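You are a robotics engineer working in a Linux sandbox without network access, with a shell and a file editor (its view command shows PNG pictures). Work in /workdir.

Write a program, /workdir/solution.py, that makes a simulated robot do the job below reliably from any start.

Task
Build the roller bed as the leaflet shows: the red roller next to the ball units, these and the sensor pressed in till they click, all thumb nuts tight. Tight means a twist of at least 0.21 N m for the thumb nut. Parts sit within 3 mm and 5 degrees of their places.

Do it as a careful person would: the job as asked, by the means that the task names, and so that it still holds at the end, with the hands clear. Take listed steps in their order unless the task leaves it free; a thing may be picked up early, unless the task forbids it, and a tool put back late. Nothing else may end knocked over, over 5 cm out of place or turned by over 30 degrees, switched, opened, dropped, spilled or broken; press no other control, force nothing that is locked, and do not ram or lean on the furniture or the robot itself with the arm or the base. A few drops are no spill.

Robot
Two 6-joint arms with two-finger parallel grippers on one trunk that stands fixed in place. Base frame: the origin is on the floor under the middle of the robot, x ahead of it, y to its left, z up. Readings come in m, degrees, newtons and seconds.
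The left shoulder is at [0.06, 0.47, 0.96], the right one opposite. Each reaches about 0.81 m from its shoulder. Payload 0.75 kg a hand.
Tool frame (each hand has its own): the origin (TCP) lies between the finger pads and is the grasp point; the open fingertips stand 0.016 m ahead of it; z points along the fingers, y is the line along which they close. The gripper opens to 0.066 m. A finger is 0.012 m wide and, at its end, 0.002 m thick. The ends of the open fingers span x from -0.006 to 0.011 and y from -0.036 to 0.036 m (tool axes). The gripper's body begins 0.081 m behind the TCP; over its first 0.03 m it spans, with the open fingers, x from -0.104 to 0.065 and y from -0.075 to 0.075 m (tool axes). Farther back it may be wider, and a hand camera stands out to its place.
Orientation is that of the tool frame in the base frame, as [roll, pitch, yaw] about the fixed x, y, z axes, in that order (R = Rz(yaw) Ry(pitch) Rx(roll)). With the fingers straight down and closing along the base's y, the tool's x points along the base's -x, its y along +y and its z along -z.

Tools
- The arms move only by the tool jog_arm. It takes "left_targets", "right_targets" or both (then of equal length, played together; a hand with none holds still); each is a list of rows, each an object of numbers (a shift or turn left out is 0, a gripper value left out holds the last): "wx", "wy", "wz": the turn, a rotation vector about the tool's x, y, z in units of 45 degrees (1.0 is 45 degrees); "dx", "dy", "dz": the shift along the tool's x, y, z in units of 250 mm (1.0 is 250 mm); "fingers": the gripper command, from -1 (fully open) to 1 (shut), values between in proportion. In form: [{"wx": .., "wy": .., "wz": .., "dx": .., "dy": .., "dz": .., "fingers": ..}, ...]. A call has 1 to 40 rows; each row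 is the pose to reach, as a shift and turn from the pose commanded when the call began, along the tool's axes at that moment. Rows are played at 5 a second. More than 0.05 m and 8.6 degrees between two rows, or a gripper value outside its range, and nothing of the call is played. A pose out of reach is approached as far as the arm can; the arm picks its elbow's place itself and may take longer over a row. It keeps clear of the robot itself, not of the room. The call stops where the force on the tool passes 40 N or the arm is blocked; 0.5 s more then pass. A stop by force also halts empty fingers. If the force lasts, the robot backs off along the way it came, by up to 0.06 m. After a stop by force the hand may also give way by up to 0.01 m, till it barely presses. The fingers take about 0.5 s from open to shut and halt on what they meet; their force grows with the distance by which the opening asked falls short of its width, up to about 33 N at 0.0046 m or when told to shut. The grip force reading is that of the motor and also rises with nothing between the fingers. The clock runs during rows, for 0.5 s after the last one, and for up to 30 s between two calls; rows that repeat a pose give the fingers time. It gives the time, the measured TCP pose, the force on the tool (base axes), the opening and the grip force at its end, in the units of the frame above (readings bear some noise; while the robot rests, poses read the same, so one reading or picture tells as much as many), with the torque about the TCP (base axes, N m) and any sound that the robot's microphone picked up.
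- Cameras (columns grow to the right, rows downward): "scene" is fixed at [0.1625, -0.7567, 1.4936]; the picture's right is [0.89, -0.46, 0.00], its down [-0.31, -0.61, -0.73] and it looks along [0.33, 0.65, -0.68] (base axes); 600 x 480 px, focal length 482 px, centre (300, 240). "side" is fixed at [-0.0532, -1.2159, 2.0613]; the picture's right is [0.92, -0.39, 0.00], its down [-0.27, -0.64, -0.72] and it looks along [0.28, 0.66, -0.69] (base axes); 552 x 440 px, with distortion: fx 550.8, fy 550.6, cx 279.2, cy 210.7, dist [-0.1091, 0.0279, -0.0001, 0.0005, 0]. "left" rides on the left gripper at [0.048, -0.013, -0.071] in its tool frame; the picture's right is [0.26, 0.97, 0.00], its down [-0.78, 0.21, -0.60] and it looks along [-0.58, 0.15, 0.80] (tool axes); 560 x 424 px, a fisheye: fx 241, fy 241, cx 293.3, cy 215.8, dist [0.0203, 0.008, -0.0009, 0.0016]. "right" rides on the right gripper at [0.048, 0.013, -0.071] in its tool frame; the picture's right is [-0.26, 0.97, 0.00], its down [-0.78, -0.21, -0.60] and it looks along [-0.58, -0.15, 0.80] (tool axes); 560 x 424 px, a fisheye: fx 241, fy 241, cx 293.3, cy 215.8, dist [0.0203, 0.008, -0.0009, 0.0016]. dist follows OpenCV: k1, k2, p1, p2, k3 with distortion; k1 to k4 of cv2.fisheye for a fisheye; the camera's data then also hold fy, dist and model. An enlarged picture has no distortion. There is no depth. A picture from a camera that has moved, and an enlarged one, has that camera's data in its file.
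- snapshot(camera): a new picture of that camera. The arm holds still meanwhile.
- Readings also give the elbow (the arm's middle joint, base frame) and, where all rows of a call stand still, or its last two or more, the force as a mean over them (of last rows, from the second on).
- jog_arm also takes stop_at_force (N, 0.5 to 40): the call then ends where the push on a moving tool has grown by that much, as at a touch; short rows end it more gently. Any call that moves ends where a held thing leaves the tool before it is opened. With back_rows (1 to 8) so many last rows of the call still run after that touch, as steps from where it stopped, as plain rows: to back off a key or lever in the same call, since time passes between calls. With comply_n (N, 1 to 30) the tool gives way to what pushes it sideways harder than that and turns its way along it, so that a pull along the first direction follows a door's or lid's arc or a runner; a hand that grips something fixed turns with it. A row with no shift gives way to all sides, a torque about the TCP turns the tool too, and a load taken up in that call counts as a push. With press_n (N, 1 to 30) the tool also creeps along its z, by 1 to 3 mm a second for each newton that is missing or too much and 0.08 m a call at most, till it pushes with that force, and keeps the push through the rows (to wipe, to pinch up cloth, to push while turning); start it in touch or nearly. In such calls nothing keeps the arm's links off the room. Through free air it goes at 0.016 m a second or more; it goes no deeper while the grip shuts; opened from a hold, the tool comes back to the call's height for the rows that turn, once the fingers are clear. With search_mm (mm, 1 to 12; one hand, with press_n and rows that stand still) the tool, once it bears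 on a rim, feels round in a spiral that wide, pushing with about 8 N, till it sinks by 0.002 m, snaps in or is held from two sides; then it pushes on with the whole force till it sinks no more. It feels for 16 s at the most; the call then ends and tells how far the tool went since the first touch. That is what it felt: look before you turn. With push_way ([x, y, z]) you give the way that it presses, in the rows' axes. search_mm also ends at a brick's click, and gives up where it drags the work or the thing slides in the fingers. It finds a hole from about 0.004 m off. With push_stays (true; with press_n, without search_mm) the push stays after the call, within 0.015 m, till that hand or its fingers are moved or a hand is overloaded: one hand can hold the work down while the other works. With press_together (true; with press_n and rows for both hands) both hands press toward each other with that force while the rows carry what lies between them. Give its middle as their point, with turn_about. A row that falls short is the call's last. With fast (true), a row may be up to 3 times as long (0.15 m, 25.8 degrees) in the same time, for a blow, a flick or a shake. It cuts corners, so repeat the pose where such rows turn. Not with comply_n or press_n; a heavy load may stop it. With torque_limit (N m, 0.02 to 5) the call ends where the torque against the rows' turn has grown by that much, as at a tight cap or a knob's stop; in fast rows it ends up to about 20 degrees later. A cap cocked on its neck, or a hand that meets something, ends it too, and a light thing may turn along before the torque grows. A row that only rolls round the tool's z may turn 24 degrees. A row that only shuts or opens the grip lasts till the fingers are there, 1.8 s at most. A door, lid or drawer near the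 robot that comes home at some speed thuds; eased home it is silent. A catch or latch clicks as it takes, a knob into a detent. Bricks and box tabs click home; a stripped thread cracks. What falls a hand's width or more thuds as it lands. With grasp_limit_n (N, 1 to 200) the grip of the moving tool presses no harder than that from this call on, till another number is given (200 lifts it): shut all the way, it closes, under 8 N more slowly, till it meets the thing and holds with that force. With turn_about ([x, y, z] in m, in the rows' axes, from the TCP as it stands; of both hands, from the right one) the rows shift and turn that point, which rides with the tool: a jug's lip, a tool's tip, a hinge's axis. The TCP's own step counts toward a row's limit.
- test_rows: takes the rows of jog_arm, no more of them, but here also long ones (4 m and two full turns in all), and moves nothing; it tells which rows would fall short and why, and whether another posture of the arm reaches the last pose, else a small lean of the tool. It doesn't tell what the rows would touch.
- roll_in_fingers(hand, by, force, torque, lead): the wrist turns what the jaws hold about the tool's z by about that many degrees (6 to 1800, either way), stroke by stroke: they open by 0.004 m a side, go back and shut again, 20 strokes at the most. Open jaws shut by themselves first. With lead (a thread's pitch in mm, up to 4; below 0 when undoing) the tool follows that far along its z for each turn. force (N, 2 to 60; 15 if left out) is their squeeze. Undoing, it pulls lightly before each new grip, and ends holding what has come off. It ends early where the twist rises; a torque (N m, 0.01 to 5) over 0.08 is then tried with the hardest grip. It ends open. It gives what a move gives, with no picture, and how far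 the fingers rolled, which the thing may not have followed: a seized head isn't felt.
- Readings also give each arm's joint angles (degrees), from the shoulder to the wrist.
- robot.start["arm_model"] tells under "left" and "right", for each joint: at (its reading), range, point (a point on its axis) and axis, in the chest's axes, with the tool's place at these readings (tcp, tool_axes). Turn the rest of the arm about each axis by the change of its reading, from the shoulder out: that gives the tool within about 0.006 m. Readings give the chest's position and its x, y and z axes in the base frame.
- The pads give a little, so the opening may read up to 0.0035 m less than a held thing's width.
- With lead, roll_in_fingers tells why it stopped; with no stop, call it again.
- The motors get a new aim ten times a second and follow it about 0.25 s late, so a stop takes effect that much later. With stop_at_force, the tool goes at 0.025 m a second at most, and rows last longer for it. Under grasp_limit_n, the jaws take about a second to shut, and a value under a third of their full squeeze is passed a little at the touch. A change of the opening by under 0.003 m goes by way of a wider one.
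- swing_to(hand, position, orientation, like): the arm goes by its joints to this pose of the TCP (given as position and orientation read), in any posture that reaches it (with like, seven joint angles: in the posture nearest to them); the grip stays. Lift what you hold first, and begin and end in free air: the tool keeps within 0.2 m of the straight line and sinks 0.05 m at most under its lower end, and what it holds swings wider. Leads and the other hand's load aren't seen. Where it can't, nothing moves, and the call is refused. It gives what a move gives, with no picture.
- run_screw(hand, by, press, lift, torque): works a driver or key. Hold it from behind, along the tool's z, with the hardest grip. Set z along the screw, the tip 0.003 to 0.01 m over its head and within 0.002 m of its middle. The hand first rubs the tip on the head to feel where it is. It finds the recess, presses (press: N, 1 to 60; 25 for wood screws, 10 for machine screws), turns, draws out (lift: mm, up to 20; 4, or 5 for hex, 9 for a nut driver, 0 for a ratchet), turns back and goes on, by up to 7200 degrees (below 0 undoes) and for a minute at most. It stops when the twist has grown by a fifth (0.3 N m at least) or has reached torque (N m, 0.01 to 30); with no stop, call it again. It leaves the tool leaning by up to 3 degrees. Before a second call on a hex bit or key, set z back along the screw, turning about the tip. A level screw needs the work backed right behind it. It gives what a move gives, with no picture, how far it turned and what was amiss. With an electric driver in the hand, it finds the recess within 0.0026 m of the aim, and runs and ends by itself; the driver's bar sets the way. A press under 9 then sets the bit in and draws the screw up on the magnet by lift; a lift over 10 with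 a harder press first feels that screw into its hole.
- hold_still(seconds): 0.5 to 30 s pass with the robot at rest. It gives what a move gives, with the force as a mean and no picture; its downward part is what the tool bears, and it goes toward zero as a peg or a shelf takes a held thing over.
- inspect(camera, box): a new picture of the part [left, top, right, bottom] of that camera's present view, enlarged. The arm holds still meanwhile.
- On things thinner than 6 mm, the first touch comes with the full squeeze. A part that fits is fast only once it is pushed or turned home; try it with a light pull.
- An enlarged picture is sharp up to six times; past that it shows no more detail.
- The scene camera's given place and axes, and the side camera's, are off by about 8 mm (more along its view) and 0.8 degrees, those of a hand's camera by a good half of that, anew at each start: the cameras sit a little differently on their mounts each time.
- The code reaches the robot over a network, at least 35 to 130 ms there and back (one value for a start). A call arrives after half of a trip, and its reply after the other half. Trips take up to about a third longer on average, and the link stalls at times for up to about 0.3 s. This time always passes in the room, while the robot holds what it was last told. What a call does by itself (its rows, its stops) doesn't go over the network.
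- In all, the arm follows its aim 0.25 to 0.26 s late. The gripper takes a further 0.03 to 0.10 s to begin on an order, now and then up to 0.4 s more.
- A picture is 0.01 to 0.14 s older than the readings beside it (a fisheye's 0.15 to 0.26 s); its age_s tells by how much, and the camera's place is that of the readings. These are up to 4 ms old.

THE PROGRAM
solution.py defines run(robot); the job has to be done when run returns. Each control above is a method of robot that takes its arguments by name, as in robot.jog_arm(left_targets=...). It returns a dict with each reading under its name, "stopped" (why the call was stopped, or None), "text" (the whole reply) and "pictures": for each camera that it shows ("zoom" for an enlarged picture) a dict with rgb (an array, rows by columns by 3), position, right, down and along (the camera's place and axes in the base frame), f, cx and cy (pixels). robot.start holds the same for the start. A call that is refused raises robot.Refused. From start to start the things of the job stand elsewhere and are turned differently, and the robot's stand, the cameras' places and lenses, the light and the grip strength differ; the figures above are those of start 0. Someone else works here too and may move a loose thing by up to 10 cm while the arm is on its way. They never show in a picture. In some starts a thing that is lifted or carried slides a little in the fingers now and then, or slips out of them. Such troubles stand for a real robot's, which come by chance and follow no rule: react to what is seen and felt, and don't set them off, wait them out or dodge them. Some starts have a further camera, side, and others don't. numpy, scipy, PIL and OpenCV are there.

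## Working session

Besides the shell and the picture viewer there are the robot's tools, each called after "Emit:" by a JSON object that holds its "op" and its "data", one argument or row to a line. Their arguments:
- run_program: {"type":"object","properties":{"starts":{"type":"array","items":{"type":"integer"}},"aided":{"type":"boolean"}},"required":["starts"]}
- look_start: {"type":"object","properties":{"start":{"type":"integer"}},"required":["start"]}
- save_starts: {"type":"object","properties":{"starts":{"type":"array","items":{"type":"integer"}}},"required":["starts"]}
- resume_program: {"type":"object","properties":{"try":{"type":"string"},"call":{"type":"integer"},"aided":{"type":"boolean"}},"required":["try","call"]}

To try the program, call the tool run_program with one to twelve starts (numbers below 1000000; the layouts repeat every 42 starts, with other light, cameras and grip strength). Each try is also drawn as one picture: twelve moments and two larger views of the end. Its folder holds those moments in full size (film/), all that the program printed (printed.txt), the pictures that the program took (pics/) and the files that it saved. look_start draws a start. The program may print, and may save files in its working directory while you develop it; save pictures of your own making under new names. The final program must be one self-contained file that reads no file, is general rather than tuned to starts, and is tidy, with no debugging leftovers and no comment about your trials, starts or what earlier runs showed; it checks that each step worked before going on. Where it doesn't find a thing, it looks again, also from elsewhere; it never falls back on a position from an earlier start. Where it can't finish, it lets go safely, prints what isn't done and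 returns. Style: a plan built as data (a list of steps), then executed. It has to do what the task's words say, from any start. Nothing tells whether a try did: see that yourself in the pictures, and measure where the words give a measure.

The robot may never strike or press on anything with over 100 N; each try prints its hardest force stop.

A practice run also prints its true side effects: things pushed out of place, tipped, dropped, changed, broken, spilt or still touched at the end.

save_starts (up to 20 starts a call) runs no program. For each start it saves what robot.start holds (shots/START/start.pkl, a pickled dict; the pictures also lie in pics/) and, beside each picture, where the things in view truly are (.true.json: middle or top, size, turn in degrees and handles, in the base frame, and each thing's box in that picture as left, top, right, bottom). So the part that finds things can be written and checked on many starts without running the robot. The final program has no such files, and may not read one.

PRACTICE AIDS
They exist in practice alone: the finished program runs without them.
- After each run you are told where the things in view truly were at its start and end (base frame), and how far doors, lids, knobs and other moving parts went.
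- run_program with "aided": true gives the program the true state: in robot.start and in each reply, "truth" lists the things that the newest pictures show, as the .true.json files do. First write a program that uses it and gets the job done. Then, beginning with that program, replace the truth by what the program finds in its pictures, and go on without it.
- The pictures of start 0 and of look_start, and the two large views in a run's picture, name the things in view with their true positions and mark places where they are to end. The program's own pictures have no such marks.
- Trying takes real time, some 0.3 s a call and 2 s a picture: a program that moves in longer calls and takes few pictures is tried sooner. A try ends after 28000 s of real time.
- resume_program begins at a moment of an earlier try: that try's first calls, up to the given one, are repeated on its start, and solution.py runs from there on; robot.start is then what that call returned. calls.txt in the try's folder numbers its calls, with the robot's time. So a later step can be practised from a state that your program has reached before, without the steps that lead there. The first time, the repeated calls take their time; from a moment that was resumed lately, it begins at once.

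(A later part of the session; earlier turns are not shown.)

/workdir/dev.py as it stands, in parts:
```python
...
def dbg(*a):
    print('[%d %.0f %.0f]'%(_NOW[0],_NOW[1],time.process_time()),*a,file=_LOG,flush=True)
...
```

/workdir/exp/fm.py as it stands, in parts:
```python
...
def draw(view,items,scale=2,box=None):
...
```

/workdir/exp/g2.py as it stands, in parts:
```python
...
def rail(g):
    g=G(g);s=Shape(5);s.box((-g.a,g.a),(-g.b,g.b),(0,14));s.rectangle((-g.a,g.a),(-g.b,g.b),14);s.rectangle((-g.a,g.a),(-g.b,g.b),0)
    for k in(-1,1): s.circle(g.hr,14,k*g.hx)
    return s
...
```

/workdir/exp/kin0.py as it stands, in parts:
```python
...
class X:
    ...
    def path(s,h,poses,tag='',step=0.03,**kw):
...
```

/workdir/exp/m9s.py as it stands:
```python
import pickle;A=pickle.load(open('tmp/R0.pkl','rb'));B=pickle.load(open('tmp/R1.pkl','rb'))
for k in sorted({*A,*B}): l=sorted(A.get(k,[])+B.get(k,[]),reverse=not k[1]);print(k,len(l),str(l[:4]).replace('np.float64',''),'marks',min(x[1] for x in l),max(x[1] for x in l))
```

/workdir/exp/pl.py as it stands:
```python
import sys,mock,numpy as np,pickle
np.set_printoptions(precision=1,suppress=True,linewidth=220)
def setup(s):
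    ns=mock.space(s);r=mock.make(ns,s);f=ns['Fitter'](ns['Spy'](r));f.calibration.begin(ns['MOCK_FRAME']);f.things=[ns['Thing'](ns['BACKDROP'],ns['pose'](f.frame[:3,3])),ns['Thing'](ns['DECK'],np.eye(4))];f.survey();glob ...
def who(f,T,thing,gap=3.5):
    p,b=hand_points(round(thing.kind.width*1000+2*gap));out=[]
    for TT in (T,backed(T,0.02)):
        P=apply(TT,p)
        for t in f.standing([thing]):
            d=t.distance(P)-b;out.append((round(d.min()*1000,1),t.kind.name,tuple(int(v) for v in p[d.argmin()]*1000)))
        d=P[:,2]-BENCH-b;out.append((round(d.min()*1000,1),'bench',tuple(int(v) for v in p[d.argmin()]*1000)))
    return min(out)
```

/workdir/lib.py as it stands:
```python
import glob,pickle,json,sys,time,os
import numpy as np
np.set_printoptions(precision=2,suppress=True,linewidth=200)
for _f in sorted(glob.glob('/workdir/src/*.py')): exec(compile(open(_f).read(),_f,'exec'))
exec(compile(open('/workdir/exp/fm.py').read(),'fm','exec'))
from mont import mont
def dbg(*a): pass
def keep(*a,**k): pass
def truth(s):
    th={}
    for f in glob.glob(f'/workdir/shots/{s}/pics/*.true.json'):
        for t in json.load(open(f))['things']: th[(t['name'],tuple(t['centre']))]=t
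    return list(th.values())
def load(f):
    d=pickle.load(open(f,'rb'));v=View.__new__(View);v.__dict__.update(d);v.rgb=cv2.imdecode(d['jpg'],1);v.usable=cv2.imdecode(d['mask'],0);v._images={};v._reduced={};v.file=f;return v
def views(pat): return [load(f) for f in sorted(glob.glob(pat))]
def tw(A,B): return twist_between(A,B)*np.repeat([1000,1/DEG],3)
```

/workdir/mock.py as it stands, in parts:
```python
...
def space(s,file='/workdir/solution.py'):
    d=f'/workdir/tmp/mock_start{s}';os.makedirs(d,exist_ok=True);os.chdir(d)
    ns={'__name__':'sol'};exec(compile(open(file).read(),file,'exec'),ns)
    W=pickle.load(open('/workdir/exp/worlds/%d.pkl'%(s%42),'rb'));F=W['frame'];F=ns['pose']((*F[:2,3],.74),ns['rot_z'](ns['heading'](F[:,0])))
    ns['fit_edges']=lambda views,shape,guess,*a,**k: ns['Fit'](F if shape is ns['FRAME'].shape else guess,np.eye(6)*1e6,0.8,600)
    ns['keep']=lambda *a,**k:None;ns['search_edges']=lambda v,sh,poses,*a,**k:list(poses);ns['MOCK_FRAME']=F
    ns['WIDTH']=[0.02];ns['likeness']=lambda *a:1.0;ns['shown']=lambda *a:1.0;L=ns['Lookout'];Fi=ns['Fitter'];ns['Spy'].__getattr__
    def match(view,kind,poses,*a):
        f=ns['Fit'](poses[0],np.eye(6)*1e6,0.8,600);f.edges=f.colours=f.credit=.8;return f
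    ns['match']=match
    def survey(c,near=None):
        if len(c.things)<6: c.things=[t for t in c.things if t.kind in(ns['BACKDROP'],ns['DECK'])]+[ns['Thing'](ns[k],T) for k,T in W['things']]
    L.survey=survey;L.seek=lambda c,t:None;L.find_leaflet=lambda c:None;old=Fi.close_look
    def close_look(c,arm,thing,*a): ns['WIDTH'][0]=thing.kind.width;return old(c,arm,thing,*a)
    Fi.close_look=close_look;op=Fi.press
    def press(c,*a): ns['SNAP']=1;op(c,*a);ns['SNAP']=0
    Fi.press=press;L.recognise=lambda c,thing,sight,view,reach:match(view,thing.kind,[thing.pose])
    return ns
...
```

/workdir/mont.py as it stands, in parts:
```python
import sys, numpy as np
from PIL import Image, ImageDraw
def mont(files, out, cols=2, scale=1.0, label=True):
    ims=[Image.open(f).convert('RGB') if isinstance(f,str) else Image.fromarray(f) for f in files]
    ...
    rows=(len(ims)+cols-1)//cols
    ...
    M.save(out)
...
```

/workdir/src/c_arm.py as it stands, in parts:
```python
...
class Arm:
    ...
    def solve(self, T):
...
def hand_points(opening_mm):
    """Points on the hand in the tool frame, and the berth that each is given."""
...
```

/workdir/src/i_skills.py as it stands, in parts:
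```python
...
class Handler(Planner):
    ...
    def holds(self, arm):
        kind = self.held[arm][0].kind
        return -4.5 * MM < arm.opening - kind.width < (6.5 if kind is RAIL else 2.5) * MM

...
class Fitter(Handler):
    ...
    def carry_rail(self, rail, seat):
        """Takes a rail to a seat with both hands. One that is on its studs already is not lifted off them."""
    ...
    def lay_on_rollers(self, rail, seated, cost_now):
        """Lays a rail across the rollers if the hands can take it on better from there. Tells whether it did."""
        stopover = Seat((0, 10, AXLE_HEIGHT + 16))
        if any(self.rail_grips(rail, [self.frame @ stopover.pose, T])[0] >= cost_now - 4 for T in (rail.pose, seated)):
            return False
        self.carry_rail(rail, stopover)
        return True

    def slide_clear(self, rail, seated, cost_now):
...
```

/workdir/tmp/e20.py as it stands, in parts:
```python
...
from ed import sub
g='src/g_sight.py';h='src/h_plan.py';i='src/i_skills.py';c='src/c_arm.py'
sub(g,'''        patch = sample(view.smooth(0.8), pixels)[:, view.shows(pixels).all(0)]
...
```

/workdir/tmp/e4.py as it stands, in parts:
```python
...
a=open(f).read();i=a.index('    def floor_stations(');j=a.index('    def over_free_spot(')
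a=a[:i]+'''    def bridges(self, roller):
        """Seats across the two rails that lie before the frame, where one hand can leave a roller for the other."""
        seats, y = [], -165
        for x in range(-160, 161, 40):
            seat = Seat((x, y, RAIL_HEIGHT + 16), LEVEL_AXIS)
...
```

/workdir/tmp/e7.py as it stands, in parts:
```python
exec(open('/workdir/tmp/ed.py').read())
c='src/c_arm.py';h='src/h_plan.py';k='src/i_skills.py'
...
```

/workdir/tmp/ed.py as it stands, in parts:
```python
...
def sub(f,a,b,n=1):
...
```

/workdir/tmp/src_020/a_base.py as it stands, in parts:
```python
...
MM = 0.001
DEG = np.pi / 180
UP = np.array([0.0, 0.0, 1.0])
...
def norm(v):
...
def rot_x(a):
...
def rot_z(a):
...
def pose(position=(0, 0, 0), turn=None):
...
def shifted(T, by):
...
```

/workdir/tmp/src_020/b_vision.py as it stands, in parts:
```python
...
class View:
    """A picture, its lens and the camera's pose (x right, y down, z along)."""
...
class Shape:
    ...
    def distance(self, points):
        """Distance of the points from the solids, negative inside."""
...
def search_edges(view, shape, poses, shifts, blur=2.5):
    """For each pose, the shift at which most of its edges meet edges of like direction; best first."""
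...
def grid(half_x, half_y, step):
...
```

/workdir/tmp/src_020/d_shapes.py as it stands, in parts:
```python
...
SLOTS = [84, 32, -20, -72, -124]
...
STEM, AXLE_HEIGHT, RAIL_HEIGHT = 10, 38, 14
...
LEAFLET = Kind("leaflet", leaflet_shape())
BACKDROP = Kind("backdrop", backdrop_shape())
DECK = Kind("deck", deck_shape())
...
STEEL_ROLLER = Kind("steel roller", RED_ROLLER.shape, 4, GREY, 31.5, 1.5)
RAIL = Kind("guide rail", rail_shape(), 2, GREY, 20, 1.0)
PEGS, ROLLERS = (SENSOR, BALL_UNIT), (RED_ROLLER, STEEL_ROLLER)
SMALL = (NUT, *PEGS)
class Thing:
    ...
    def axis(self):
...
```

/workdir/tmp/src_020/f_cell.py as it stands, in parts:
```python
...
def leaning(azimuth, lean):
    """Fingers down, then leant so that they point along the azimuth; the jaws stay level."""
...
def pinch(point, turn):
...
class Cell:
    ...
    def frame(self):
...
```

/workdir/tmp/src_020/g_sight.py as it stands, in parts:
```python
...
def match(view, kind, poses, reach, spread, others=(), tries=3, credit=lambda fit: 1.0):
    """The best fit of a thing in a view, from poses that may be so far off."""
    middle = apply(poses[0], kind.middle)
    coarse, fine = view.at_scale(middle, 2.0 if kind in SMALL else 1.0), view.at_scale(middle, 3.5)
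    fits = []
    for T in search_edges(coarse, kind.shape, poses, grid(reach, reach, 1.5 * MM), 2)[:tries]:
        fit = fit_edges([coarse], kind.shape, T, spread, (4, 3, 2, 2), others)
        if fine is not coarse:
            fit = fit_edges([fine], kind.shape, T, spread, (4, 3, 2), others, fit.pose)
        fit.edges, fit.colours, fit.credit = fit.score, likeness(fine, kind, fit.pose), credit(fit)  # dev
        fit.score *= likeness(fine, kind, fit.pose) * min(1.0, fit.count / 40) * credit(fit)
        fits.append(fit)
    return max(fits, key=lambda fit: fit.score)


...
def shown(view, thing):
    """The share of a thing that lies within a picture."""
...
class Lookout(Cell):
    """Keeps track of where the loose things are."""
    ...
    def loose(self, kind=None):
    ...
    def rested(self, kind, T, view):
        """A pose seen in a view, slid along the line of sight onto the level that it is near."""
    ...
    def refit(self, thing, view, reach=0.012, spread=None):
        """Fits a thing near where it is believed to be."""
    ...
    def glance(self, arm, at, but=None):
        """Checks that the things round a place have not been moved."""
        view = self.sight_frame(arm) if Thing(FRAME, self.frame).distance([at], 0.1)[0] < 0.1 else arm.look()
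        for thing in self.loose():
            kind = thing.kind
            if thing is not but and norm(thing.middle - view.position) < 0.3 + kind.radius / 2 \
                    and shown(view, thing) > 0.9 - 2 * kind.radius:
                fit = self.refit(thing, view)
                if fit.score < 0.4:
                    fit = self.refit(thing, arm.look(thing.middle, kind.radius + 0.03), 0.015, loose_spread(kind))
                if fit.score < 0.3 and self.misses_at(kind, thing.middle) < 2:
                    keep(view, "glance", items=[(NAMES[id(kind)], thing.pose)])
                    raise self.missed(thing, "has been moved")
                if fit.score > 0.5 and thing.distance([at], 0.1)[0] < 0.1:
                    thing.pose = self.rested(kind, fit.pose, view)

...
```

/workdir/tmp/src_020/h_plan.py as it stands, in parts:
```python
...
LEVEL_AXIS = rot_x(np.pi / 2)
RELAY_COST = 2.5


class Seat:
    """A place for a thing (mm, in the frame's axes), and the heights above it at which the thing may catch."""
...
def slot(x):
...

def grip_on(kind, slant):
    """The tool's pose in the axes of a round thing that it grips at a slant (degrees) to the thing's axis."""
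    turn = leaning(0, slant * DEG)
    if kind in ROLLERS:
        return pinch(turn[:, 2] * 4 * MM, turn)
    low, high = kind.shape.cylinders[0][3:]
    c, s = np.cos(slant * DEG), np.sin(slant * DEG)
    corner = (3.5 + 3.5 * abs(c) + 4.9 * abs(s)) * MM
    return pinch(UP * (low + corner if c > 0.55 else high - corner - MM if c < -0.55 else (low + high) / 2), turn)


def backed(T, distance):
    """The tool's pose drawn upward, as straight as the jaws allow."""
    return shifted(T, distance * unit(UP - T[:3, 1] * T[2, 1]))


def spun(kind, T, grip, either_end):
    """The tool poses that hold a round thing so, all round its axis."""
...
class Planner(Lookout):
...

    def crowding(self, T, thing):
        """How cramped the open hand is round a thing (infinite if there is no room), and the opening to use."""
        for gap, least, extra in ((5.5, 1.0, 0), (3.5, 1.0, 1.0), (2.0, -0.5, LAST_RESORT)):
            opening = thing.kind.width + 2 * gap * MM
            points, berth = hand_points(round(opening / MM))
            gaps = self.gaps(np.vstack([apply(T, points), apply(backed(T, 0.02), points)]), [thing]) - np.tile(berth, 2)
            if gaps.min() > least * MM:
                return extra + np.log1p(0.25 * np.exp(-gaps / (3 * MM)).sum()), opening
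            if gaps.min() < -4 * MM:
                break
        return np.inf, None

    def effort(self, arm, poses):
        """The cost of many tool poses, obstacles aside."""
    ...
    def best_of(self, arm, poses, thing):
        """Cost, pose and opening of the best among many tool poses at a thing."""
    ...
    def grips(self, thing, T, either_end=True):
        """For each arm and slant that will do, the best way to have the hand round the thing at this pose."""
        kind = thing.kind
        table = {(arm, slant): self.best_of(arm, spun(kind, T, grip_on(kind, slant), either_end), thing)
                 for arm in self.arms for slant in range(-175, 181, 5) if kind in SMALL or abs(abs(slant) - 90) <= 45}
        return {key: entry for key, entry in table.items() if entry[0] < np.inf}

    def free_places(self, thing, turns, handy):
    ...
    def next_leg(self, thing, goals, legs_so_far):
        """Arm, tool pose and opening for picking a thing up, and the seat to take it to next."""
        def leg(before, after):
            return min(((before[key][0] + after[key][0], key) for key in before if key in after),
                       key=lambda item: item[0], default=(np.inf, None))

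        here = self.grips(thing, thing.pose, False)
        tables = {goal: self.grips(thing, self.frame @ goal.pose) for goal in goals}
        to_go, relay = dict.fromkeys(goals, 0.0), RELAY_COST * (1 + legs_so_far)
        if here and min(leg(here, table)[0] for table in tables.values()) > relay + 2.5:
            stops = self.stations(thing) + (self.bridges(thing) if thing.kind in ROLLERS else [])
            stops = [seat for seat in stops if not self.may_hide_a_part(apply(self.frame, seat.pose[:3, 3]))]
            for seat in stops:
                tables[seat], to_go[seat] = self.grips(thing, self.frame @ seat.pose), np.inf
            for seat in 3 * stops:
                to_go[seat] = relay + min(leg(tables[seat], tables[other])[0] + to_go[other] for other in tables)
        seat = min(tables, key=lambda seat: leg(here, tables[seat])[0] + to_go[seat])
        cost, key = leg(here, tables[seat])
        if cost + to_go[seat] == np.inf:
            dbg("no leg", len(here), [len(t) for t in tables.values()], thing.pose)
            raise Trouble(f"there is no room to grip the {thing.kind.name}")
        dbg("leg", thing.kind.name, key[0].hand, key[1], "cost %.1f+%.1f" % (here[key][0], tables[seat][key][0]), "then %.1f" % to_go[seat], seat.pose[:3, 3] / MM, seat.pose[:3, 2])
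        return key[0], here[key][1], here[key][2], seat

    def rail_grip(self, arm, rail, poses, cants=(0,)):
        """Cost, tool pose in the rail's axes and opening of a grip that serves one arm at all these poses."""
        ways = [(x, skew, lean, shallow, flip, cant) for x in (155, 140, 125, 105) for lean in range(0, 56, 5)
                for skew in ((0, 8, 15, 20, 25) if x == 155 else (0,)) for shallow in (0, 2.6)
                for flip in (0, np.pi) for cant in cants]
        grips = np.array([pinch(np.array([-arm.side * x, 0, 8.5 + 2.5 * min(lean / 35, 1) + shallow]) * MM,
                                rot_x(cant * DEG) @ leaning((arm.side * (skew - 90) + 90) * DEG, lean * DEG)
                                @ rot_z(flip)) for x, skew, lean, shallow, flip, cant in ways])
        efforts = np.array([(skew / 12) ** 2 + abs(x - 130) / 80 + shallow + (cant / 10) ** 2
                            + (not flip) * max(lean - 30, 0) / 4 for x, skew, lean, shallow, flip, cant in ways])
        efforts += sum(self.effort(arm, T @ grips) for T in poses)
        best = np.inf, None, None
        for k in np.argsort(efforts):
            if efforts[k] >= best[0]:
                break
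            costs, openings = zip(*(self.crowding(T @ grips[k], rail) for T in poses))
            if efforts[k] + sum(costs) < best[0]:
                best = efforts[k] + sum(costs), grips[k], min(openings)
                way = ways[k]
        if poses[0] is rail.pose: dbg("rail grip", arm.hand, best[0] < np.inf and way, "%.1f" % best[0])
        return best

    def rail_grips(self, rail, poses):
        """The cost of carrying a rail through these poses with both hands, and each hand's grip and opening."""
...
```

```bash
cd /workdir && cat > exp/gl.py <<'E'
"""replays glances: gl.py run start calls"""
from lib import *
s=int(sys.argv[2]);d=f'runs/{sys.argv[1]}_start{s}';W=pickle.load(open('exp/worlds/%d.pkl'%(s%42),'rb'))
c=Lookout.__new__(Lookout);c.held={};c.sought_in_vain=[];c.surveys=1;c.calibration=type('C',(),dict(frame=W['frame']));c.things=[Thing(globals()[k],T) for k,T in W['things']]
for f in sorted(glob.glob(d+'/v/*')):
    call=pickle.load(open(f,'rb'))['call']
    if 80<call<170: print(call,os.path.basename(f)[4:-4],end='; ')
E
./py exp/gl.py 023 26; ls runs/023_start26/pics | sed -n '100,130p' | tr '\n' ' '; sed -n 150,166p runs/023_start26/calls.txt | tr '\n' ';'; sed -n '/^class View/,/^def /p' src/b_vision.py | head -60
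```

```text
81 study; 84 close; 91 hand; 94 frame; 95 hand; 103 study; 104 frame; 106 close; 112 hand; 115 frame; 116 hand; 128 study; 131 close; 140 hand; 143 frame; 144 hand; 153 study; 156 study; 159 study; 162 study; 165 study; 168 close; 105_zoom.png 113_zoom.json 113_zoom.png 117_right.json 117_right.png 118_zoom.json 118_zoom.png 127_zoom.json 127_zoom.png 128_right.json 128_right.png 131_zoom.json 131_zoom.png 137_zoom.json 137_zoom.png 141_right.json 141_right.png 142_zoom.json 142_zoom.png 155_zoom.json 155_zoom.png 156_right.json 156_right.png 159_zoom.json 159_zoom.png 168_zoom.json 168_zoom.png 172_right.json 172_right.png 173_zoom.json 173_zoom.png 150 321.1 s jog_arm;151 325.4 s jog_arm;152 328.5 s jog_arm;153 328.6 s inspect;154 329.3 s snapshot;155 333.7 s jog_arm;156 333.8 s inspect;157 334.5 s snapshot;158 338.9 s jog_arm;159 339.0 s inspect;160 339.7 s snapshot;161 343.8 s jog_arm;162 343.9 s inspect;163 344.6 s snapshot;164 348.3 s jog_arm;165 348.4 s inspect;166 349.2 s snapshot;class View:
    """A picture, its lens and the camera's pose (x right, y down, z along)."""

    def __init__(self, picture):
        self.rgb = np.ascontiguousarray(picture["rgb"], dtype=np.uint8)
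        self.focal = np.array([picture["f"], picture.get("fy", picture["f"])], float)
        self.centre = np.array([picture["cx"], picture["cy"]], float) - 0.5
        self.model = picture.get("model")
        self.dist = picture.get("dist")
        axes = np.column_stack([picture[k] for k in ("right", "down", "along")])
        self.pose = pose(picture["position"], Rotation.from_matrix(axes).as_matrix())
        self.usable = np.ones(self.rgb.shape[:2], np.uint8)
        if self.model == "fisheye":
            self.usable[:] = 0
            cv2.circle(self.usable, tuple(int(c) for c in self.centre), int(1.12 * self.focal[0]), 1, -1)
        self._images, self._reduced = {}, {}

    @property
    def position(self):
        return self.pose[:3, 3]

    def at_scale(self, point, scale):
        """The same view with fewer, quieter pixels: about so many for each mm at that point."""
        own = self.focal[0] * MM / max((point - self.position) @ self.pose[:3, 2], 0.03)
        if self.model == "fisheye":
            own = self.focal[0] * MM / norm(point - self.position)
        times = round(2 * own / scale) / 2
        if times <= 1:
            return self
        if times not in self._reduced:
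            small = self._reduced[times] = copy.copy(self)
            size = tuple(int(n / times) for n in self.usable.shape[::-1])
            small.rgb = cv2.resize(self.rgb, size, interpolation=cv2.INTER_AREA)
            small.usable = cv2.resize(self.usable, size, interpolation=cv2.INTER_NEAREST)
            ratio = np.divide(size, self.usable.shape[::-1])
            small.focal, small.centre = self.focal * ratio, (self.centre + 0.5) * ratio - 0.5
            small._images, small._reduced = {}, {}
        return self._reduced[times]

    def paint(self, image, points, value):
        """Fills in the outline of a convex body."""
        outline = np.round(8 * np.clip(self.project(points), -3000, 3000)).astype(np.int32)
        cv2.fillConvexPoly(image, cv2.convexHull(outline), value, shift=3)

    def blank(self, points):
        """Rules out what lies behind a convex body."""
        self.paint(self.usable, points, 0)
        self._reduced = {}

    def _bent(self, r):
        if self.model == "fisheye":
            a = np.arctan(r)
            return a * np.polyval([*self.dist[::-1], 1.0], a * a)
        if self.model:
            r2 = np.minimum(r * r, 1.0)
            return r * (1 + self.dist[0] * r2 + self.dist[1] * r2 * r2)
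        return r

    def project(self, points):
        local = (np.asarray(points) - self.position) @ self.pose[:3, :3]
```

```bash
cd /workdir && cat > exp/gl.py <<'E'
"""replays glances: gl.py run start calls"""
from lib import *
exec(open('show.py').read()) if 0 else 0
s=int(sys.argv[2]);d=f'runs/{sys.argv[1]}_start{s}';W=pickle.load(open('exp/worlds/%d.pkl'%(s%42),'rb'))
c=Lookout.__new__(Lookout);c.held={};c.sought_in_vain=[];c.surveys=1;c.calibration=type('C',(),dict(frame=W['frame']));c.things=[Thing(globals()[k],T) for k,T in W['things']]
calls=[int(l.split()[0]) for l in open(d+'/calls.txt') if l.split()[-1] in('snapshot','inspect')]
pics=[p for p in sorted(glob.glob(d+'/pics/*.png'),key=lambda p:int(os.path.basename(p).split('_')[0])) if not os.path.basename(p).startswith('000')]
print(len(calls),len(pics));P=dict(zip(calls,pics));ims=[]
V={pickle.load(open(f,'rb'))['call']:f for f in glob.glob(d+'/v/*study*')}
for k in map(int,sys.argv[3:]):
    z=load(V[k]);j=json.load(open(P[k+1][:-3]+'json'));j['rgb']=cv2.imread(P[k+1])[...,::-1];v=View(j);v.pose=z.pose
    for t in c.loose():
        if norm(t.middle-v.position)<0.3+t.kind.radius/2 and shown(v,t)>0.9-2*t.kind.radius:
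            fit=c.refit(t,v);T=c.rested(t.kind,fit.pose,v);print(k,t.kind.name,'%.2f'%fit.score,tw(t.pose,T))
            if fit.score>0.5:t.pose=T
    ims.append(draw(v,[(t.kind.shape,t.pose) for t in c.loose() if norm(t.middle-v.position)<0.4],1.5))
mont(ims[:1],'tmp/a.png',1)
E
./py exp/gl.py 023 26 153 156 159 162 165
```

```text
227 227
153 red roller 0.80 [-1.27  0.12  4.28  0.33 -0.63  0.99]
153 steel roller 0.46 [-14.21  12.27   5.21  -0.08   0.19   0.76]
153 steel roller 0.42 [ 1.02  2.27  0.31 -0.01 -0.31  3.72]
153 steel roller 0.71 [-0.8   0.69  4.56  0.19 -0.38 -0.2 ]
153 steel roller 0.62 [-0.43 -2.24  5.25  0.11 -0.22  0.34]
153 roller rest 0.81 [ 0.89  1.57  0.   -0.    0.    0.13]
156 red roller 0.80 [ 0.15 -0.07 -0.23  0.1  -0.2   0.01]
156 steel roller 0.45 [-13.62  12.27   4.93   0.04  -0.06   0.9 ]
156 steel roller 0.37 [-0.33 -0.16 -0.54 -0.02  0.53  0.08]
156 steel roller 0.74 [-0.08  0.09  0.29 -0.12  0.25 -0.16]
156 steel roller 0.58 [ 0.27  0.04 -0.28 -0.12  0.24  0.07]
156 roller rest 0.87 [-0.15  0.44  0.   -0.   -0.   -0.04]
159 red roller 0.78 [ 0.2  -0.01 -0.18  0.08 -0.16 -0.03]
159 steel roller 0.48 [-13.71  12.2    5.04  -0.01   0.04   0.83]
159 steel roller 0.43 [ 1.47  2.39  1.26  0.06 -1.23  3.26]
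159 steel roller 0.73 [ 0.35  0.02  0.01 -0.    0.01 -0.38]
159 steel roller 0.60 [ 0.22  0.06 -0.23 -0.1   0.2  -0.19]
159 roller rest 0.86 [ 0.13 -0.01 -0.    0.    0.   -0.03]
162 red roller 0.78 [-0.54 -0.56  0.04 -0.02  0.04  0.04]
162 steel roller 0.44 [-14.26  11.62   4.98   0.02  -0.01   0.88]
162 steel roller 0.41 [ 0.14  0.29 -0.57 -0.05  0.55  1.75]
162 steel roller 0.74 [-0.68 -0.71  0.21 -0.09  0.18  0.34]
162 steel roller 0.60 [-0.55 -0.57 -0.14 -0.06  0.12  0.27]
162 roller rest 0.86 [-0.41 -0.72  0.   -0.   -0.    0.07]
165 red roller 0.80 [ 0.16  0.79 -0.09  0.04 -0.08  0.04]
165 steel roller 0.43 [-13.85  12.53   5.03  -0.     0.03   0.99]
165 steel roller 0.44 [ 1.32  2.93  1.46  0.07 -1.43  3.11]
165 steel roller 0.72 [ 0.15  0.72  0.16 -0.07  0.14  0.2 ]
165 steel roller 0.59 [ 0.18  0.87 -0.12 -0.05  0.1   0.03]
165 roller rest 0.83 [ 0.25  0.5  -0.    0.    0.    0.02]
```

View /workdir/tmp/a.png

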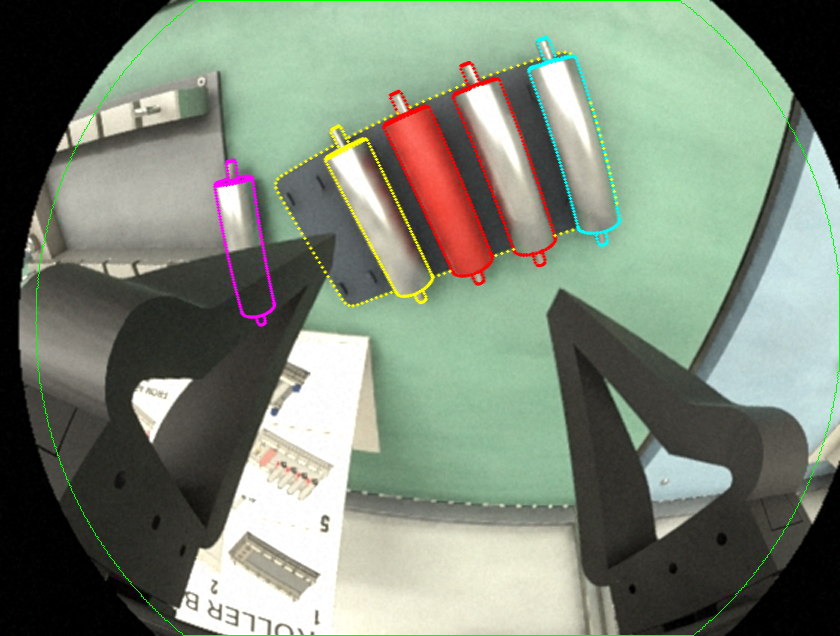

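```bash
cd /workdir && cp -r src tmp/src_023 && cat tmp/ed.py && python3 - <<'E'
exec(open('tmp/ed.py').read())
sub('g_sight.py','''    for T in search_edges(coarse, kind.shape, poses, grid(reach, reach, 1.5 * MM), 2)[:tries]:''','''    for T in [*search_edges(coarse, kind.shape, poses, grid(reach, reach, 1.5 * MM), 2)[:tries], poses[0]]:''')
sub('g_sight.py','''                fit = self.refit(thing, view)
                if fit.score < 0.4:
''','''                fit, near = self.refit(thing, view), thing.distance([at], 0.1)[0] < 0.1
                if fit.score < 0.4 or near and norm((fit.pose - thing.pose)[:2, 3]) > 8 * MM:
''')
sub('g_sight.py','''if fit.score > 0.5 and thing.distance([at], 0.1)[0] < 0.1:''','''if fit.score > 0.5 and near:''')
E
./py exp/gl.py 023 26 153 | head -4
cat > exp/far.py <<'E'
exec(open('exp/pl.py').read())
f=setup(27)
f.things=[t for t in f.things if t.kind in (DECK,LEAFLET,BACKDROP)]
for x in SLOTS:
    t=Thing(STEEL_ROLLER,f.frame@slot(x).pose)
    for off in (0,20,35):
      for arm in f.arms:
        out=[]
        for slant in list(range(40,141,5))+list(range(-140,-39,5)):
          for sg in (-1,1):
            P=spun(t.kind,t.pose,shifted(grip_on(t.kind,slant),sg*off*MM*UP),True);c,T,o=f.best_of(arm,P,t)
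            if c<np.inf: out.append((c,slant,T,o))
        if out:
            c,slant,T,o=min(out,key=lambda o:o[0]);print(x,off,arm.hand,'%.1f'%c,slant,'lean %.0f roll %.0f'%(np.arccos(-T[2,2])/DEG,np.arcsin(T[2,1])/DEG),arm.solve(T)/DEG,who(f,T,t))
    f.things.append(t)
E
./build.sh exp/x0.py; ./py exp/far.py | sed 's/np.float64//'
```

```text
import re
def sub(f,a,b,n=1):
    s=open(f).read();assert s.count(a)>=1,(f,a);assert n!=1 or s.count(a)==1,(f,a,s.count(a));open(f,'w').write(s.replace(a,b))
227 227
153 red roller 0.80 [-1.27  0.12  4.28  0.33 -0.63  0.99]
153 steel roller 0.46 [-14.21  12.27   5.21  -0.08   0.19   0.76]
153 steel roller 0.42 [ 1.02  2.27  0.31 -0.01 -0.31  3.72]
84 0 right 1.3 115 lean 25 roll 0 [ 32.57  58.    51.5  -17.24  50.37  41.39] ((3.9), 'frame', (10, -24, 7))
84 20 right 1.2 110 lean 20 roll 0 [ 32.74  56.67  52.83 -13.22  54.24  39.09] ((4.2), 'frame', (10, -24, 7))
84 35 right 1.1 105 lean 15 roll 0 [32.61 56.74 51.65 -9.37 59.25 36.67] ((4.5), 'frame', (9, -23, 10))
32 0 right 1.8 -55 lean 35 roll 0 [ 38.67  61.06  48.87 -30.2   45.61  55.52] ((5.0), 'steel roller', (14, -33, -14))
32 20 right 1.4 -60 lean 30 roll 0 [ 38.96  59.11  50.92 -24.85  48.61  52.14] ((6.0), 'steel roller', (14, -32, -11))
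32 35 right 1.2 -65 lean 25 roll 0 [ 38.88  58.58  50.33 -19.51  52.81  48.37] ((6.8), 'steel roller', (13, -31, -8))
-20 0 right 33.1 130 lean 41 roll 7 [ 41.94  65.14  43.03 -32.86  41.08  63.99] ((-0.6), 'steel roller', (16, -37, -22))
-20 20 right 2.8 130 lean 40 roll 0 [ 44.8   65.    43.03 -37.69  47.94  64.75] ((3.9), 'steel roller', (14, -33, -14))
-20 35 right 2.3 130 lean 40 roll 0 [ 45.87  61.77  49.63 -40.04  45.95  68.71] ((3.5), 'frame', (14, -22, -14))
-72 20 left 34.7 -55 lean 45 roll -30 [-42.43  65.63  44.24  10.96  25.93 -59.88] ((0.9), 'frame', (8, 44, -78))
-124 0 left 2.6 60 lean 37 roll 22 [-38.03  64.    44.49   4.58  34.81 133.1 ] ((12.7), 'steel roller', (-3, 23, 10))
-124 20 left 1.8 -55 lean 38 roll -15 [-41.67  61.6   48.98  22.3   35.74 -60.56] ((3.3), 'frame', (24, 25, -46))
-124 35 left 1.8 -60 lean 33 roll -15 [-41.45  60.28  49.8   14.95  38.84 -54.43] ((1.6), 'frame', (16, 37, -22))Traceback (most recent call last):
  File "<stdin>", line 2, in <module>
  File "<string>", line 3, in sub
FileNotFoundError: [Errno 2] No such file or directory: 'g_sight.py'
```

```bash
cd /workdir && sed -i "s|^    s=open(f).read()|    f=f if '/' in f else '/workdir/src/'+f;s=open(f).read()|" tmp/ed.py && python3 - <<'E'
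exec(open('tmp/ed.py').read())
sub('g_sight.py','''    for T in search_edges(coarse, kind.shape, poses, grid(reach, reach, 1.5 * MM), 2)[:tries]:''','''    for T in [*search_edges(coarse, kind.shape, poses, grid(reach, reach, 1.5 * MM), 2)[:tries], poses[0]]:''')
sub('g_sight.py','''                fit = self.refit(thing, view)
                if fit.score < 0.4:
''','''                fit, near = self.refit(thing, view), thing.distance([at], 0.1)[0] < 0.1
                if fit.score < 0.4 or near and norm((fit.pose - thing.pose)[:2, 3]) > 8 * MM:
''')
sub('g_sight.py','''if fit.score > 0.5 and thing.distance([at], 0.1)[0] < 0.1:''','''if fit.score > 0.5 and near:''')
E
./py exp/gl.py 023 26 153 | head -4
cat > exp/far.py <<'E'
exec(open('exp/pl.py').read())
f=setup(27)
f.things=[t for t in f.things if t.kind in (DECK,LEAFLET,BACKDROP)]+[Thing(STEEL_ROLLER,f.frame@slot(x).pose) for x in SLOTS[:3]]
t=Thing(STEEL_ROLLER,f.frame@slot(-72).pose)
for depth in (4,1,-1):
    for off in (0,10,20,30,40):
      for arm in f.arms:
        out=[]
        for slant in list(range(35,146,5))+list(range(-145,-34,5)):
          for sg in (-1,1):
            turn=leaning(0,slant*DEG)
            P=spun(t.kind,t.pose,pinch(turn[:,2]*depth*MM+sg*off*MM*UP,turn),True);c,T,o=f.best_of(arm,P,t)
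            if c<np.inf: out.append((c,slant,T,o))
        if out:
            c,slant,T,o=min(out,key=lambda o:o[0]);print(depth,off,arm.hand,'%.1f'%c,slant,'lean %.0f roll %.0f'%(np.arccos(-T[2,2])/DEG,np.arcsin(T[2,1])/DEG),arm.solve(T)/DEG,who(f,T,t))
E
./build.sh exp/x0.py; ./py exp/far.py | sed 's/np.float64//'
```

```text
227 227
153 red roller 0.80 [-1.27  0.12  4.28  0.33 -0.63  0.99]
153 steel roller 0.69 [-1.69 -0.88  3.89  0.47 -0.98  0.37]
153 steel roller 0.42 [ 1.02  2.27  0.31 -0.01 -0.31  3.72]
4 20 left 34.7 -55 lean 45 roll -30 [-42.43  65.63  44.24  10.96  25.93 -59.88] ((0.9), 'frame', (8, 44, -78))
1 10 left 35.1 130 lean 48 roll -30 [-43.18  65.89  45.2   24.06  22.94 -72.49] ((-0.5), 'frame', (6, 56, -81))
1 20 left 5.4 -55 lean 45 roll -30 [-42.45  64.72  45.68  11.21  25.42 -60.17] ((1.5), 'frame', (24, 43, -46))
1 30 left 4.1 -60 lean 41 roll -30 [-41.72  64.1   45.26   0.95  29.24 -50.46] ((0.1), 'frame', (18, 39, -30))
1 40 right 64.2 120 lean 33 roll 15 [ 44.5   66.68  36.33 -15.33  46.49  56.23] ((-0.6), 'frame', (14, -33, -14))
-1 10 left 34.9 55 lean 45 roll 30 [-42.38  65.9   43.72  10.78  26.16 120.33] ((1.0), 'frame', (-24, -43, -46))
-1 20 left 5.2 -55 lean 45 roll -30 [-42.47  64.13  46.61  11.37  25.09 -60.36] ((1.9), 'frame', (24, 43, -46))
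-1 30 left 3.9 -60 lean 41 roll -30 [-41.72  63.52  46.14   0.96  28.94 -50.47] ((1.2), 'frame', (16, 37, -22))
-1 30 right 33.5 130 lean 42 roll 15 [ 46.36  64.31  44.81 -33.03  37.22  72.6 ] ((-0.5), 'steel roller', (14, -33, -14))
-1 40 right 63.9 120 lean 33 roll 15 [ 44.54  66.09  37.21 -15.43  46.23  56.38] ((-0.7), 'frame', (14, -32, -11))
```

```bash
cd /workdir && python3 - <<'E'
exec(open('tmp/ed.py').read())
sub('h_plan.py','''def grip_on(kind, slant):
    """The tool's pose in the axes of a round thing that it grips at a slant (degrees) to the thing's axis."""
    turn = leaning(0, slant * DEG)
    if kind in ROLLERS:
        return pinch(turn[:, 2] * 4 * MM, turn)
''','''def grip_on(kind, slant, short=False):
    """The tool's pose in the axes of a round thing that it grips at a slant (degrees) to the thing's axis.

    A roller may be gripped short of its middle, for more reach."""
    turn = leaning(0, slant * DEG)
    if kind in ROLLERS:
        return pinch((2 * turn[:, 2] - 28 * np.sign(turn[2, 2]) * UP if short else 4 * turn[:, 2]) * MM, turn)
''')
sub('h_plan.py','''def backed(T, distance):''','''def grip_on_rail(side, x, skew, lean, shallow, flip, cant):
    """The tool's pose in a rail's axes (mm and degrees). Skew jaws take a corner of the rail and its other side."""
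    turn = leaning((side * (skew - 90) + 90) * DEG, lean * DEG)
    point = (-side * x, 0, 8.5 + 2.5 * min(lean / 35, 1) + shallow) - side * 3.8 * np.tan(skew * DEG) ** 2 * turn[:, 1]
    return pinch(point * MM, rot_x(cant * DEG) @ turn @ rot_z(flip * DEG))


def backed(T, distance):''')
sub('h_plan.py','''    def crowding(self, T, thing):''','''    def crowding(self, T, thing, skew=0):''')
sub('h_plan.py','''            opening = thing.kind.width + 2 * gap * MM
''','''            opening = thing.kind.width / np.cos(skew * DEG) ** 1.5 + 2 * gap * MM
''')
sub('h_plan.py','''        """For each arm and slant that will do, the best way to have the hand round the thing at this pose."""
        kind = thing.kind
        table = {(arm, slant): self.best_of(arm, spun(kind, T, grip_on(kind, slant), either_end), thing)
                 for arm in self.arms for slant in range(-175, 181, 5) if kind in SMALL or abs(abs(slant) - 90) <= 45}
        return {key: entry for key, entry in table.items() if entry[0] < np.inf}
''','''        """For each arm and grip that will do, the best way to have the hand round the thing at this pose."""
        kind, table = thing.kind, {}
        for arm, slant, short in itertools.product(self.arms, range(-175, 181, 5), (False, True)):
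            if (25 * short <= abs(abs(slant) - 90) <= 45) if kind in ROLLERS else not short:
                cost, tool, opening = self.best_of(arm, spun(kind, T, grip_on(kind, slant, short), either_end), thing)
                if cost < np.inf:
                    table[arm, slant, short] = cost + SHORT_GRIP_COST * short, tool, opening
        return table
''')
sub('h_plan.py','''RELAY_COST = 2.5
''','''RELAY_COST, SHORT_GRIP_COST = 2.5, 1.5
''')
sub('h_plan.py','''key[0].hand, key[1], "cost''','''key[0].hand, key[1], "short" * key[2], "cost''')
s=open('src/h_plan.py').read()
a=s.index('        ways = [(x, skew, lean');b=s.index('        best = np.inf, None, None\n        for k in np.argsort(efforts):\n            if efforts[k] >= best[0]')
s=s[:a]+'''        ways = [(x, skew, lean, shallow, flip, cant) for x in (155, 140, 125, 105) for lean in range(0, 56, 5)
                for skew in ((0, 8, *range(15, max(26, lean - 4), 5)) if x == 155 else (0,)) for shallow in (0, 2.6)
                for flip in (0, 180) for cant in cants]
        grips = np.array([grip_on_rail(arm.side, *way) for way in ways])
        efforts = np.array([(skew / 12) ** 2 + abs(x - 130) / 80 + shallow + (cant / 10) ** 2
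                            + (not flip) * max(lean - 30, 0) / 4 for x, skew, lean, shallow, flip, cant in ways])
        efforts += sum(self.effort(arm, T @ grips) for T in poses)
        toward_other_hand = arm.side * (grips[:, 0, :3] @ hand_points(30)[0].T + grips[:, 0, 3:])
        efforts[toward_other_hand.max(1) > -0.02] = np.inf
'''+s[b:]
open('src/h_plan.py','w').write(s)
sub('h_plan.py','''self.crowding(T @ grips[k], rail) for''','''self.crowding(T @ grips[k], rail, ways[k][1]) for''')
sub('i_skills.py','(6.5 if kind is RAIL else 2.5)','(14 if kind is RAIL else 2.5)')
sub('i_skills.py','''        stopover = Seat((0, 10, AXLE_HEIGHT + 16))
        if any(self.rail_grips(rail, [self.frame @ stopover.pose, T])[0] >= cost_now - 4 for T in (rail.pose, seated)):
            return False
        self.carry_rail(rail, stopover)
        return True
''','''        costs = {seat: max(self.rail_grips(rail, [self.frame @ seat.pose, T])[0] for T in (rail.pose, seated))
                 for seat in (Seat((0, y, AXLE_HEIGHT + 16)) for y in (-15, 10, 35))}
        stopover = min(costs, key=costs.get)
        dbg("stopovers", np.array(list(costs.values())), cost_now)
        if costs[stopover] >= cost_now - 4:
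            return False
        self.carry_rail(rail, stopover)
        return True
''')
E
cat > exp/shiftw.py <<'E'
"""shiftw.py layout x y new : a world with the bench moved, saved under another number (mock only)"""
import pickle,sys,numpy as np
W=pickle.load(open('exp/worlds/%s.pkl'%sys.argv[1],'rb'));d=np.array([float(sys.argv[2]),float(sys.argv[3])])-W['frame'][:2,3]
W['frame'][:2,3]+=d
for k,T in W['things']: T[:2,3]+=d
pickle.dump(W,open('exp/worlds/s%s.pkl'%sys.argv[4],'wb'))
E
sed -i "s|W=pickle.load(open('/workdir/exp/worlds/%d.pkl'%(s%42),'rb'));F|W=pickle.load(open('/workdir/exp/worlds/%s.pkl'%(s%42 if s<42000 else 's%d'%s),'rb'));F|" mock.py
./build.sh exp/x0.py; (./py mock.py 27 & ./py mock.py 21; wait); grep -E "leg|TROUBLE|rail grip|stopovers|strokes|slide" tmp/mock_start27/log.txt | cut -c1-130 | uniq -f3;  grep -E "TROUBLE|rail grip" tmp/mock_start21/log.txt | cut -c1-130
```

```text
The roller bed is built.
21 ok time 914 calls 364 pics 159
put on the far guide rail: a pose is out of the left arm's reach
put on the far guide rail: there is no room to grip the rail
put on the far guide rail: a pose is out of the left arm's reach
put on the far guide rail: there is no room to grip the rail
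put on the far guide rail: a pose is out of the left arm's reach
put on the far guide rail: there is no room to grip the rail
put on the far guide rail: a pose is out of the left arm's reach
put on the far guide rail: there is no room to grip the rail
put on the far guide rail: a pose is out of the left arm's reach
put on the far guide rail: there is no room to grip the rail
Not done: put on the far guide rail; put on the near guide rail; tighten the far left thumb nut; tighten the far right thumb nut; tighten the near left thumb nut; tighten the near right thumb nut
27 ok time 1083 calls 396 pics 212
[44 85 4] leg sensor right 15  cost 0.9+0.9 then 0.0 [140.   0.  24.] [0. 0. 1.]
[65 115 7] leg ball unit right 20  cost 0.9+1.2 then 0.0 [140.  36.  24.] [0. 0. 1.]
[87 146 12] leg ball unit right 5  cost 0.1+0.9 then 0.0 [140. -36.  24.] [0. 0. 1.]
[109 183 20] leg red roller left 100  cost 1.7+0.6 then 4.5 [ -80. -165.   30.] [ 0. -1.  0.]
[126 215 22] leg red roller right 115  cost 0.7+1.3 then 0.0 [84.  0. 38.] [ 0. -1.  0.]
[153 258 29] leg steel roller left 105  cost 1.1+0.6 then 5.3 [ -80. -165.   30.] [ 0. -1.  0.]
[170 290 31] leg steel roller right 125  cost 1.0+1.8 then 0.0 [32.  0. 38.] [ 0. -1.  0.]
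[197 333 38] leg steel roller left 90  cost 0.3+0.5 then 8.8 [-120. -165.   30.] [ 0. -1.  0.]
[213 357 39] leg steel roller right 120 short cost 2.5+3.9 then 0.0 [-20.   0.  38.] [ 0. -1.  0.]
[241 407 46] leg steel roller left 125 short cost 3.7+65.3 then 0.0 [-72.   0.  38.] [ 0. -1.  0.]
[268 449 52] leg steel roller left -45  cost 2.7+3.0 then 0.0 [-124.    0.   38.] [ 0. -1.  0.]
[295 500 53] rail grip left False inf
[295 500 53] rail grip right (155, 25, 45, 0, 180, 0) 9.1
[295 500 55] rail grip left (125, 0, 10, 0, 0, 0) 1.6
[295 500 55] rail grip right (140, 0, 0, 0, 0, 0) 1.8
[295 500 55] slide [  -3.28 -181.47] [  50. -210.]
[308 531 55] rail grip left (155, 50, 55, 2.6, 0, 0) 96.2
[308 531 55] rail grip right (155, 25, 45, 0, 180, 0) 8.9
[308 531 57] stopovers [inf inf inf] 105.15250042056307
[308 531 57] rail grip left (155, 50, 55, 2.6, 0, 0) 96.2
[308 531 57] rail grip right (155, 25, 45, 0, 180, 0) 8.9
[308 531 59] rail grip left (125, 0, 10, 0, 0, 0) 1.6
[308 531 59] rail grip right (140, 0, 0, 0, 0, 0) 1.9
[308 531 59] slide [  50.53 -208.7 ] [  50.53 -210.  ]
[321 560 59] rail grip left (155, 50, 55, 2.6, 0, 0) 96.2
[321 560 59] rail grip right (155, 25, 45, 0, 180, 0) 8.9
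[333 584 60] TROUBLE a pose is out of the left arm's reach
[355 616 60] rail grip left False inf
[355 616 60] rail grip right (155, 25, 45, 0, 180, 0) 9.3
[355 616 65] rail grip left False inf
[355 616 65] rail grip right (155, 25, 45, 0, 180, 0) 9.3
[355 616 67] stopovers [inf inf inf] inf
[355 616 67] rail grip left False inf
[355 616 67] rail grip right (155, 25, 45, 0, 180, 0) 9.3
[355 616 72] rail grip left False inf
[355 616 72] rail grip right (155, 25, 45, 0, 180, 0) 9.3
[355 616 72] TROUBLE there is no room to grip the rail
[358 618 72] rail grip left (155, 50, 55, 2.6, 0, 0) 96.3
[358 618 72] rail grip right (155, 25, 45, 0, 180, 0) 8.9
[358 618 74] rail grip left (125, 0, 10, 0, 0, 0) 1.6
[358 618 74] rail grip right (140, 0, 0, 0, 0, 0) 1.9
[358 618 74] slide [  50.42 -207.  ] [  50.42 -210.  ]
[371 647 74] rail grip left (155, 50, 55, 2.6, 0, 0) 96.2
[371 647 74] rail grip right (155, 25, 45, 0, 180, 0) 8.9
[371 647 76] stopovers [inf inf inf] 105.1415015513765
[371 647 76] rail grip left (155, 50, 55, 2.6, 0, 0) 96.2
[371 647 76] rail grip right (155, 25, 45, 0, 180, 0) 8.9
[371 647 78] rail grip left (125, 0, 10, 0, 0, 0) 1.6
[371 647 78] rail grip right (140, 0, 0, 0, 0, 0) 1.9
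[371 647 78] slide [  50.92 -208.89] [  50.92 -210.  ]
[384 676 78] rail grip left (155, 50, 55, 2.6, 0, 0) 96.2
[384 676 79] rail grip right (155, 25, 45, 0, 180, 0) 8.9
[396 700 79] TROUBLE a pose is out of the left arm's reach
[418 732 79] rail grip left False inf
[418 732 80] rail grip right (155, 25, 45, 0, 180, 0) 9.3
[418 732 84] rail grip left False inf
[418 732 84] rail grip right (155, 25, 45, 0, 180, 0) 9.3
[418 732 86] stopovers [inf inf inf] inf
[418 732 86] rail grip left False inf
[418 732 86] rail grip right (155, 25, 45, 0, 180, 0) 9.3
[418 732 91] rail grip left False inf
[418 732 91] rail grip right (155, 25, 45, 0, 180, 0) 9.3
[418 732 91] TROUBLE there is no room to grip the rail
[421 734 91] rail grip left (155, 50, 55, 2.6, 0, 0) 96.3
[421 734 91] rail grip right (155, 25, 45, 0, 180, 0) 8.9
[421 734 93] rail grip left (125, 0, 10, 0, 0, 0) 1.7
[421 734 93] rail grip right (140, 0, 0, 0, 0, 0) 1.9
[421 734 93] slide [  50.81 -207.04] [  50.81 -210.  ]
[434 763 94] rail grip left (155, 50, 55, 2.6, 0, 0) 96.2
[434 763 94] rail grip right (155, 25, 45, 0, 180, 0) 8.9
[434 763 95] stopovers [inf inf inf] 105.13295889319726
[434 763 95] rail grip left (155, 50, 55, 2.6, 0, 0) 96.2
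[434 763 95] rail grip right (155, 25, 45, 0, 180, 0) 8.9
[434 763 97] rail grip left (125, 0, 10, 0, 0, 0) 1.6
[434 763 97] rail grip right (140, 0, 0, 0, 0, 0) 1.9
[434 763 97] slide [  51.31 -208.89] [  51.31 -210.  ]
[447 792 98] rail grip left (155, 50, 55, 2.6, 0, 0) 96.2
[447 792 98] rail grip right (155, 25, 45, 0, 180, 0) 8.9
[459 815 98] TROUBLE a pose is out of the left arm's reach
[481 847 99] rail grip left False inf
[481 847 99] rail grip right (155, 25, 45, 0, 180, 0) 9.3
[481 847 103] rail grip left False inf
[481 847 103] rail grip right (155, 25, 45, 0, 180, 0) 9.3
[481 847 104] stopovers [inf inf inf] inf
[481 847 104] rail grip left False inf
[481 847 104] rail grip right (155, 25, 45, 0, 180, 0) 9.3
[481 847 107] rail grip left False inf
[481 847 107] rail grip right (155, 25, 45, 0, 180, 0) 9.3
[481 847 107] TROUBLE there is no room to grip the rail
[484 849 108] rail grip left (155, 50, 55, 2.6, 0, 0) 96.3
[484 849 108] rail grip right (155, 25, 45, 0, 180, 0) 8.9
[484 849 109] rail grip left (125, 0, 10, 0, 0, 0) 1.7
[484 849 109] rail grip right (140, 0, 0, 0, 0, 0) 1.9
[484 849 109] slide [  51.2  -207.04] [  51.2 -210. ]
[497 878 109] rail grip left (155, 50, 55, 2.6, 0, 0) 96.2
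[497 878 109] rail grip right (155, 25, 45, 0, 180, 0) 8.9
[497 878 110] stopovers [inf inf inf] 105.12435045719145
[497 878 110] rail grip left (155, 50, 55, 2.6, 0, 0) 96.2
[497 878 110] rail grip right (155, 25, 45, 0, 180, 0) 8.9
[497 878 111] rail grip left (125, 0, 10, 0, 0, 0) 1.7
[497 878 111] rail grip right (140, 0, 0, 0, 0, 0) 1.9
[497 878 111] slide [  51.69 -208.89] [  51.69 -210.  ]
[510 907 112] rail grip left (155, 50, 55, 2.6, 0, 0) 96.2
[510 907 112] rail grip right (155, 25, 45, 0, 180, 0) 8.9
[522 931 112] TROUBLE a pose is out of the left arm's reach
[544 963 112] rail grip left False inf
[544 963 112] rail grip right (155, 25, 45, 0, 180, 0) 9.3
[544 963 115] rail grip left False inf
[544 963 115] rail grip right (155, 25, 45, 0, 180, 0) 9.3
[544 963 117] stopovers [inf inf inf] inf
[544 963 117] rail grip left False inf
[544 963 117] rail grip right (155, 25, 45, 0, 180, 0) 9.3
[544 963 120] rail grip left False inf
[544 963 120] rail grip right (155, 25, 45, 0, 180, 0) 9.3
[544 963 120] TROUBLE there is no room to grip the rail
[547 965 120] rail grip left (155, 50, 55, 2.6, 0, 0) 96.3
[547 965 120] rail grip right (155, 25, 45, 0, 180, 0) 8.9
[547 965 121] rail grip left (140, 0, 10, 0, 0, 0) 1.7
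[547 965 121] rail grip right (140, 0, 0, 0, 0, 0) 1.9
[547 965 121] slide [  51.59 -207.04] [  51.59 -210.  ]
[560 994 121] rail grip left (155, 50, 55, 2.6, 0, 0) 96.2
[560 994 122] rail grip right (155, 25, 45, 0, 180, 0) 8.9
[560 994 122] stopovers [inf inf inf] 105.11559883384119
[560 994 123] rail grip left (155, 50, 55, 2.6, 0, 0) 96.2
[560 994 123] rail grip right (155, 25, 45, 0, 180, 0) 8.9
[560 994 124] rail grip left (125, 0, 10, 0, 0, 0) 1.7
[560 994 124] rail grip right (140, 0, 0, 0, 0, 0) 1.9
[560 994 124] slide [  52.08 -208.88] [  52.08 -210.  ]
[573 1023 124] rail grip left (155, 50, 55, 2.6, 0, 0) 96.2
[573 1023 124] rail grip right (155, 25, 45, 0, 180, 0) 8.9
[585 1047 124] TROUBLE a pose is out of the left arm's reach
[607 1079 125] rail grip left False inf
[607 1079 125] rail grip right (155, 25, 45, 0, 180, 0) 9.3
[607 1079 128] rail grip left False inf
[607 1079 128] rail grip right (155, 25, 45, 0, 180, 0) 9.3
[607 1079 129] stopovers [inf inf inf] inf
[607 1079 129] rail grip left False inf
[607 1079 129] rail grip right (155, 25, 45, 0, 180, 0) 9.3
[607 1079 132] rail grip left False inf
[607 1079 133] rail grip right (155, 25, 45, 0, 180, 0) 9.3
[607 1079 133] TROUBLE there is no room to grip the rail
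[260 438 51] rail grip left (155, 0, 20, 0, 0, 0) 3.1
[260 438 51] rail grip right (140, 0, 0, 0, 0, 0) 2.1
[260 438 52] rail grip left (155, 0, 20, 0, 0, 0) 3.1
[260 438 52] rail grip right (140, 0, 0, 0, 0, 0) 2.1
[295 491 53] rail grip left (105, 0, 20, 0, 0, 0) 2.8
[295 491 53] rail grip right (140, 0, 0, 0, 0, 0) 1.7
[295 491 55] rail grip left (105, 0, 20, 0, 0, 0) 2.8
[295 491 55] rail grip right (140, 0, 0, 0, 0, 0) 1.7
```

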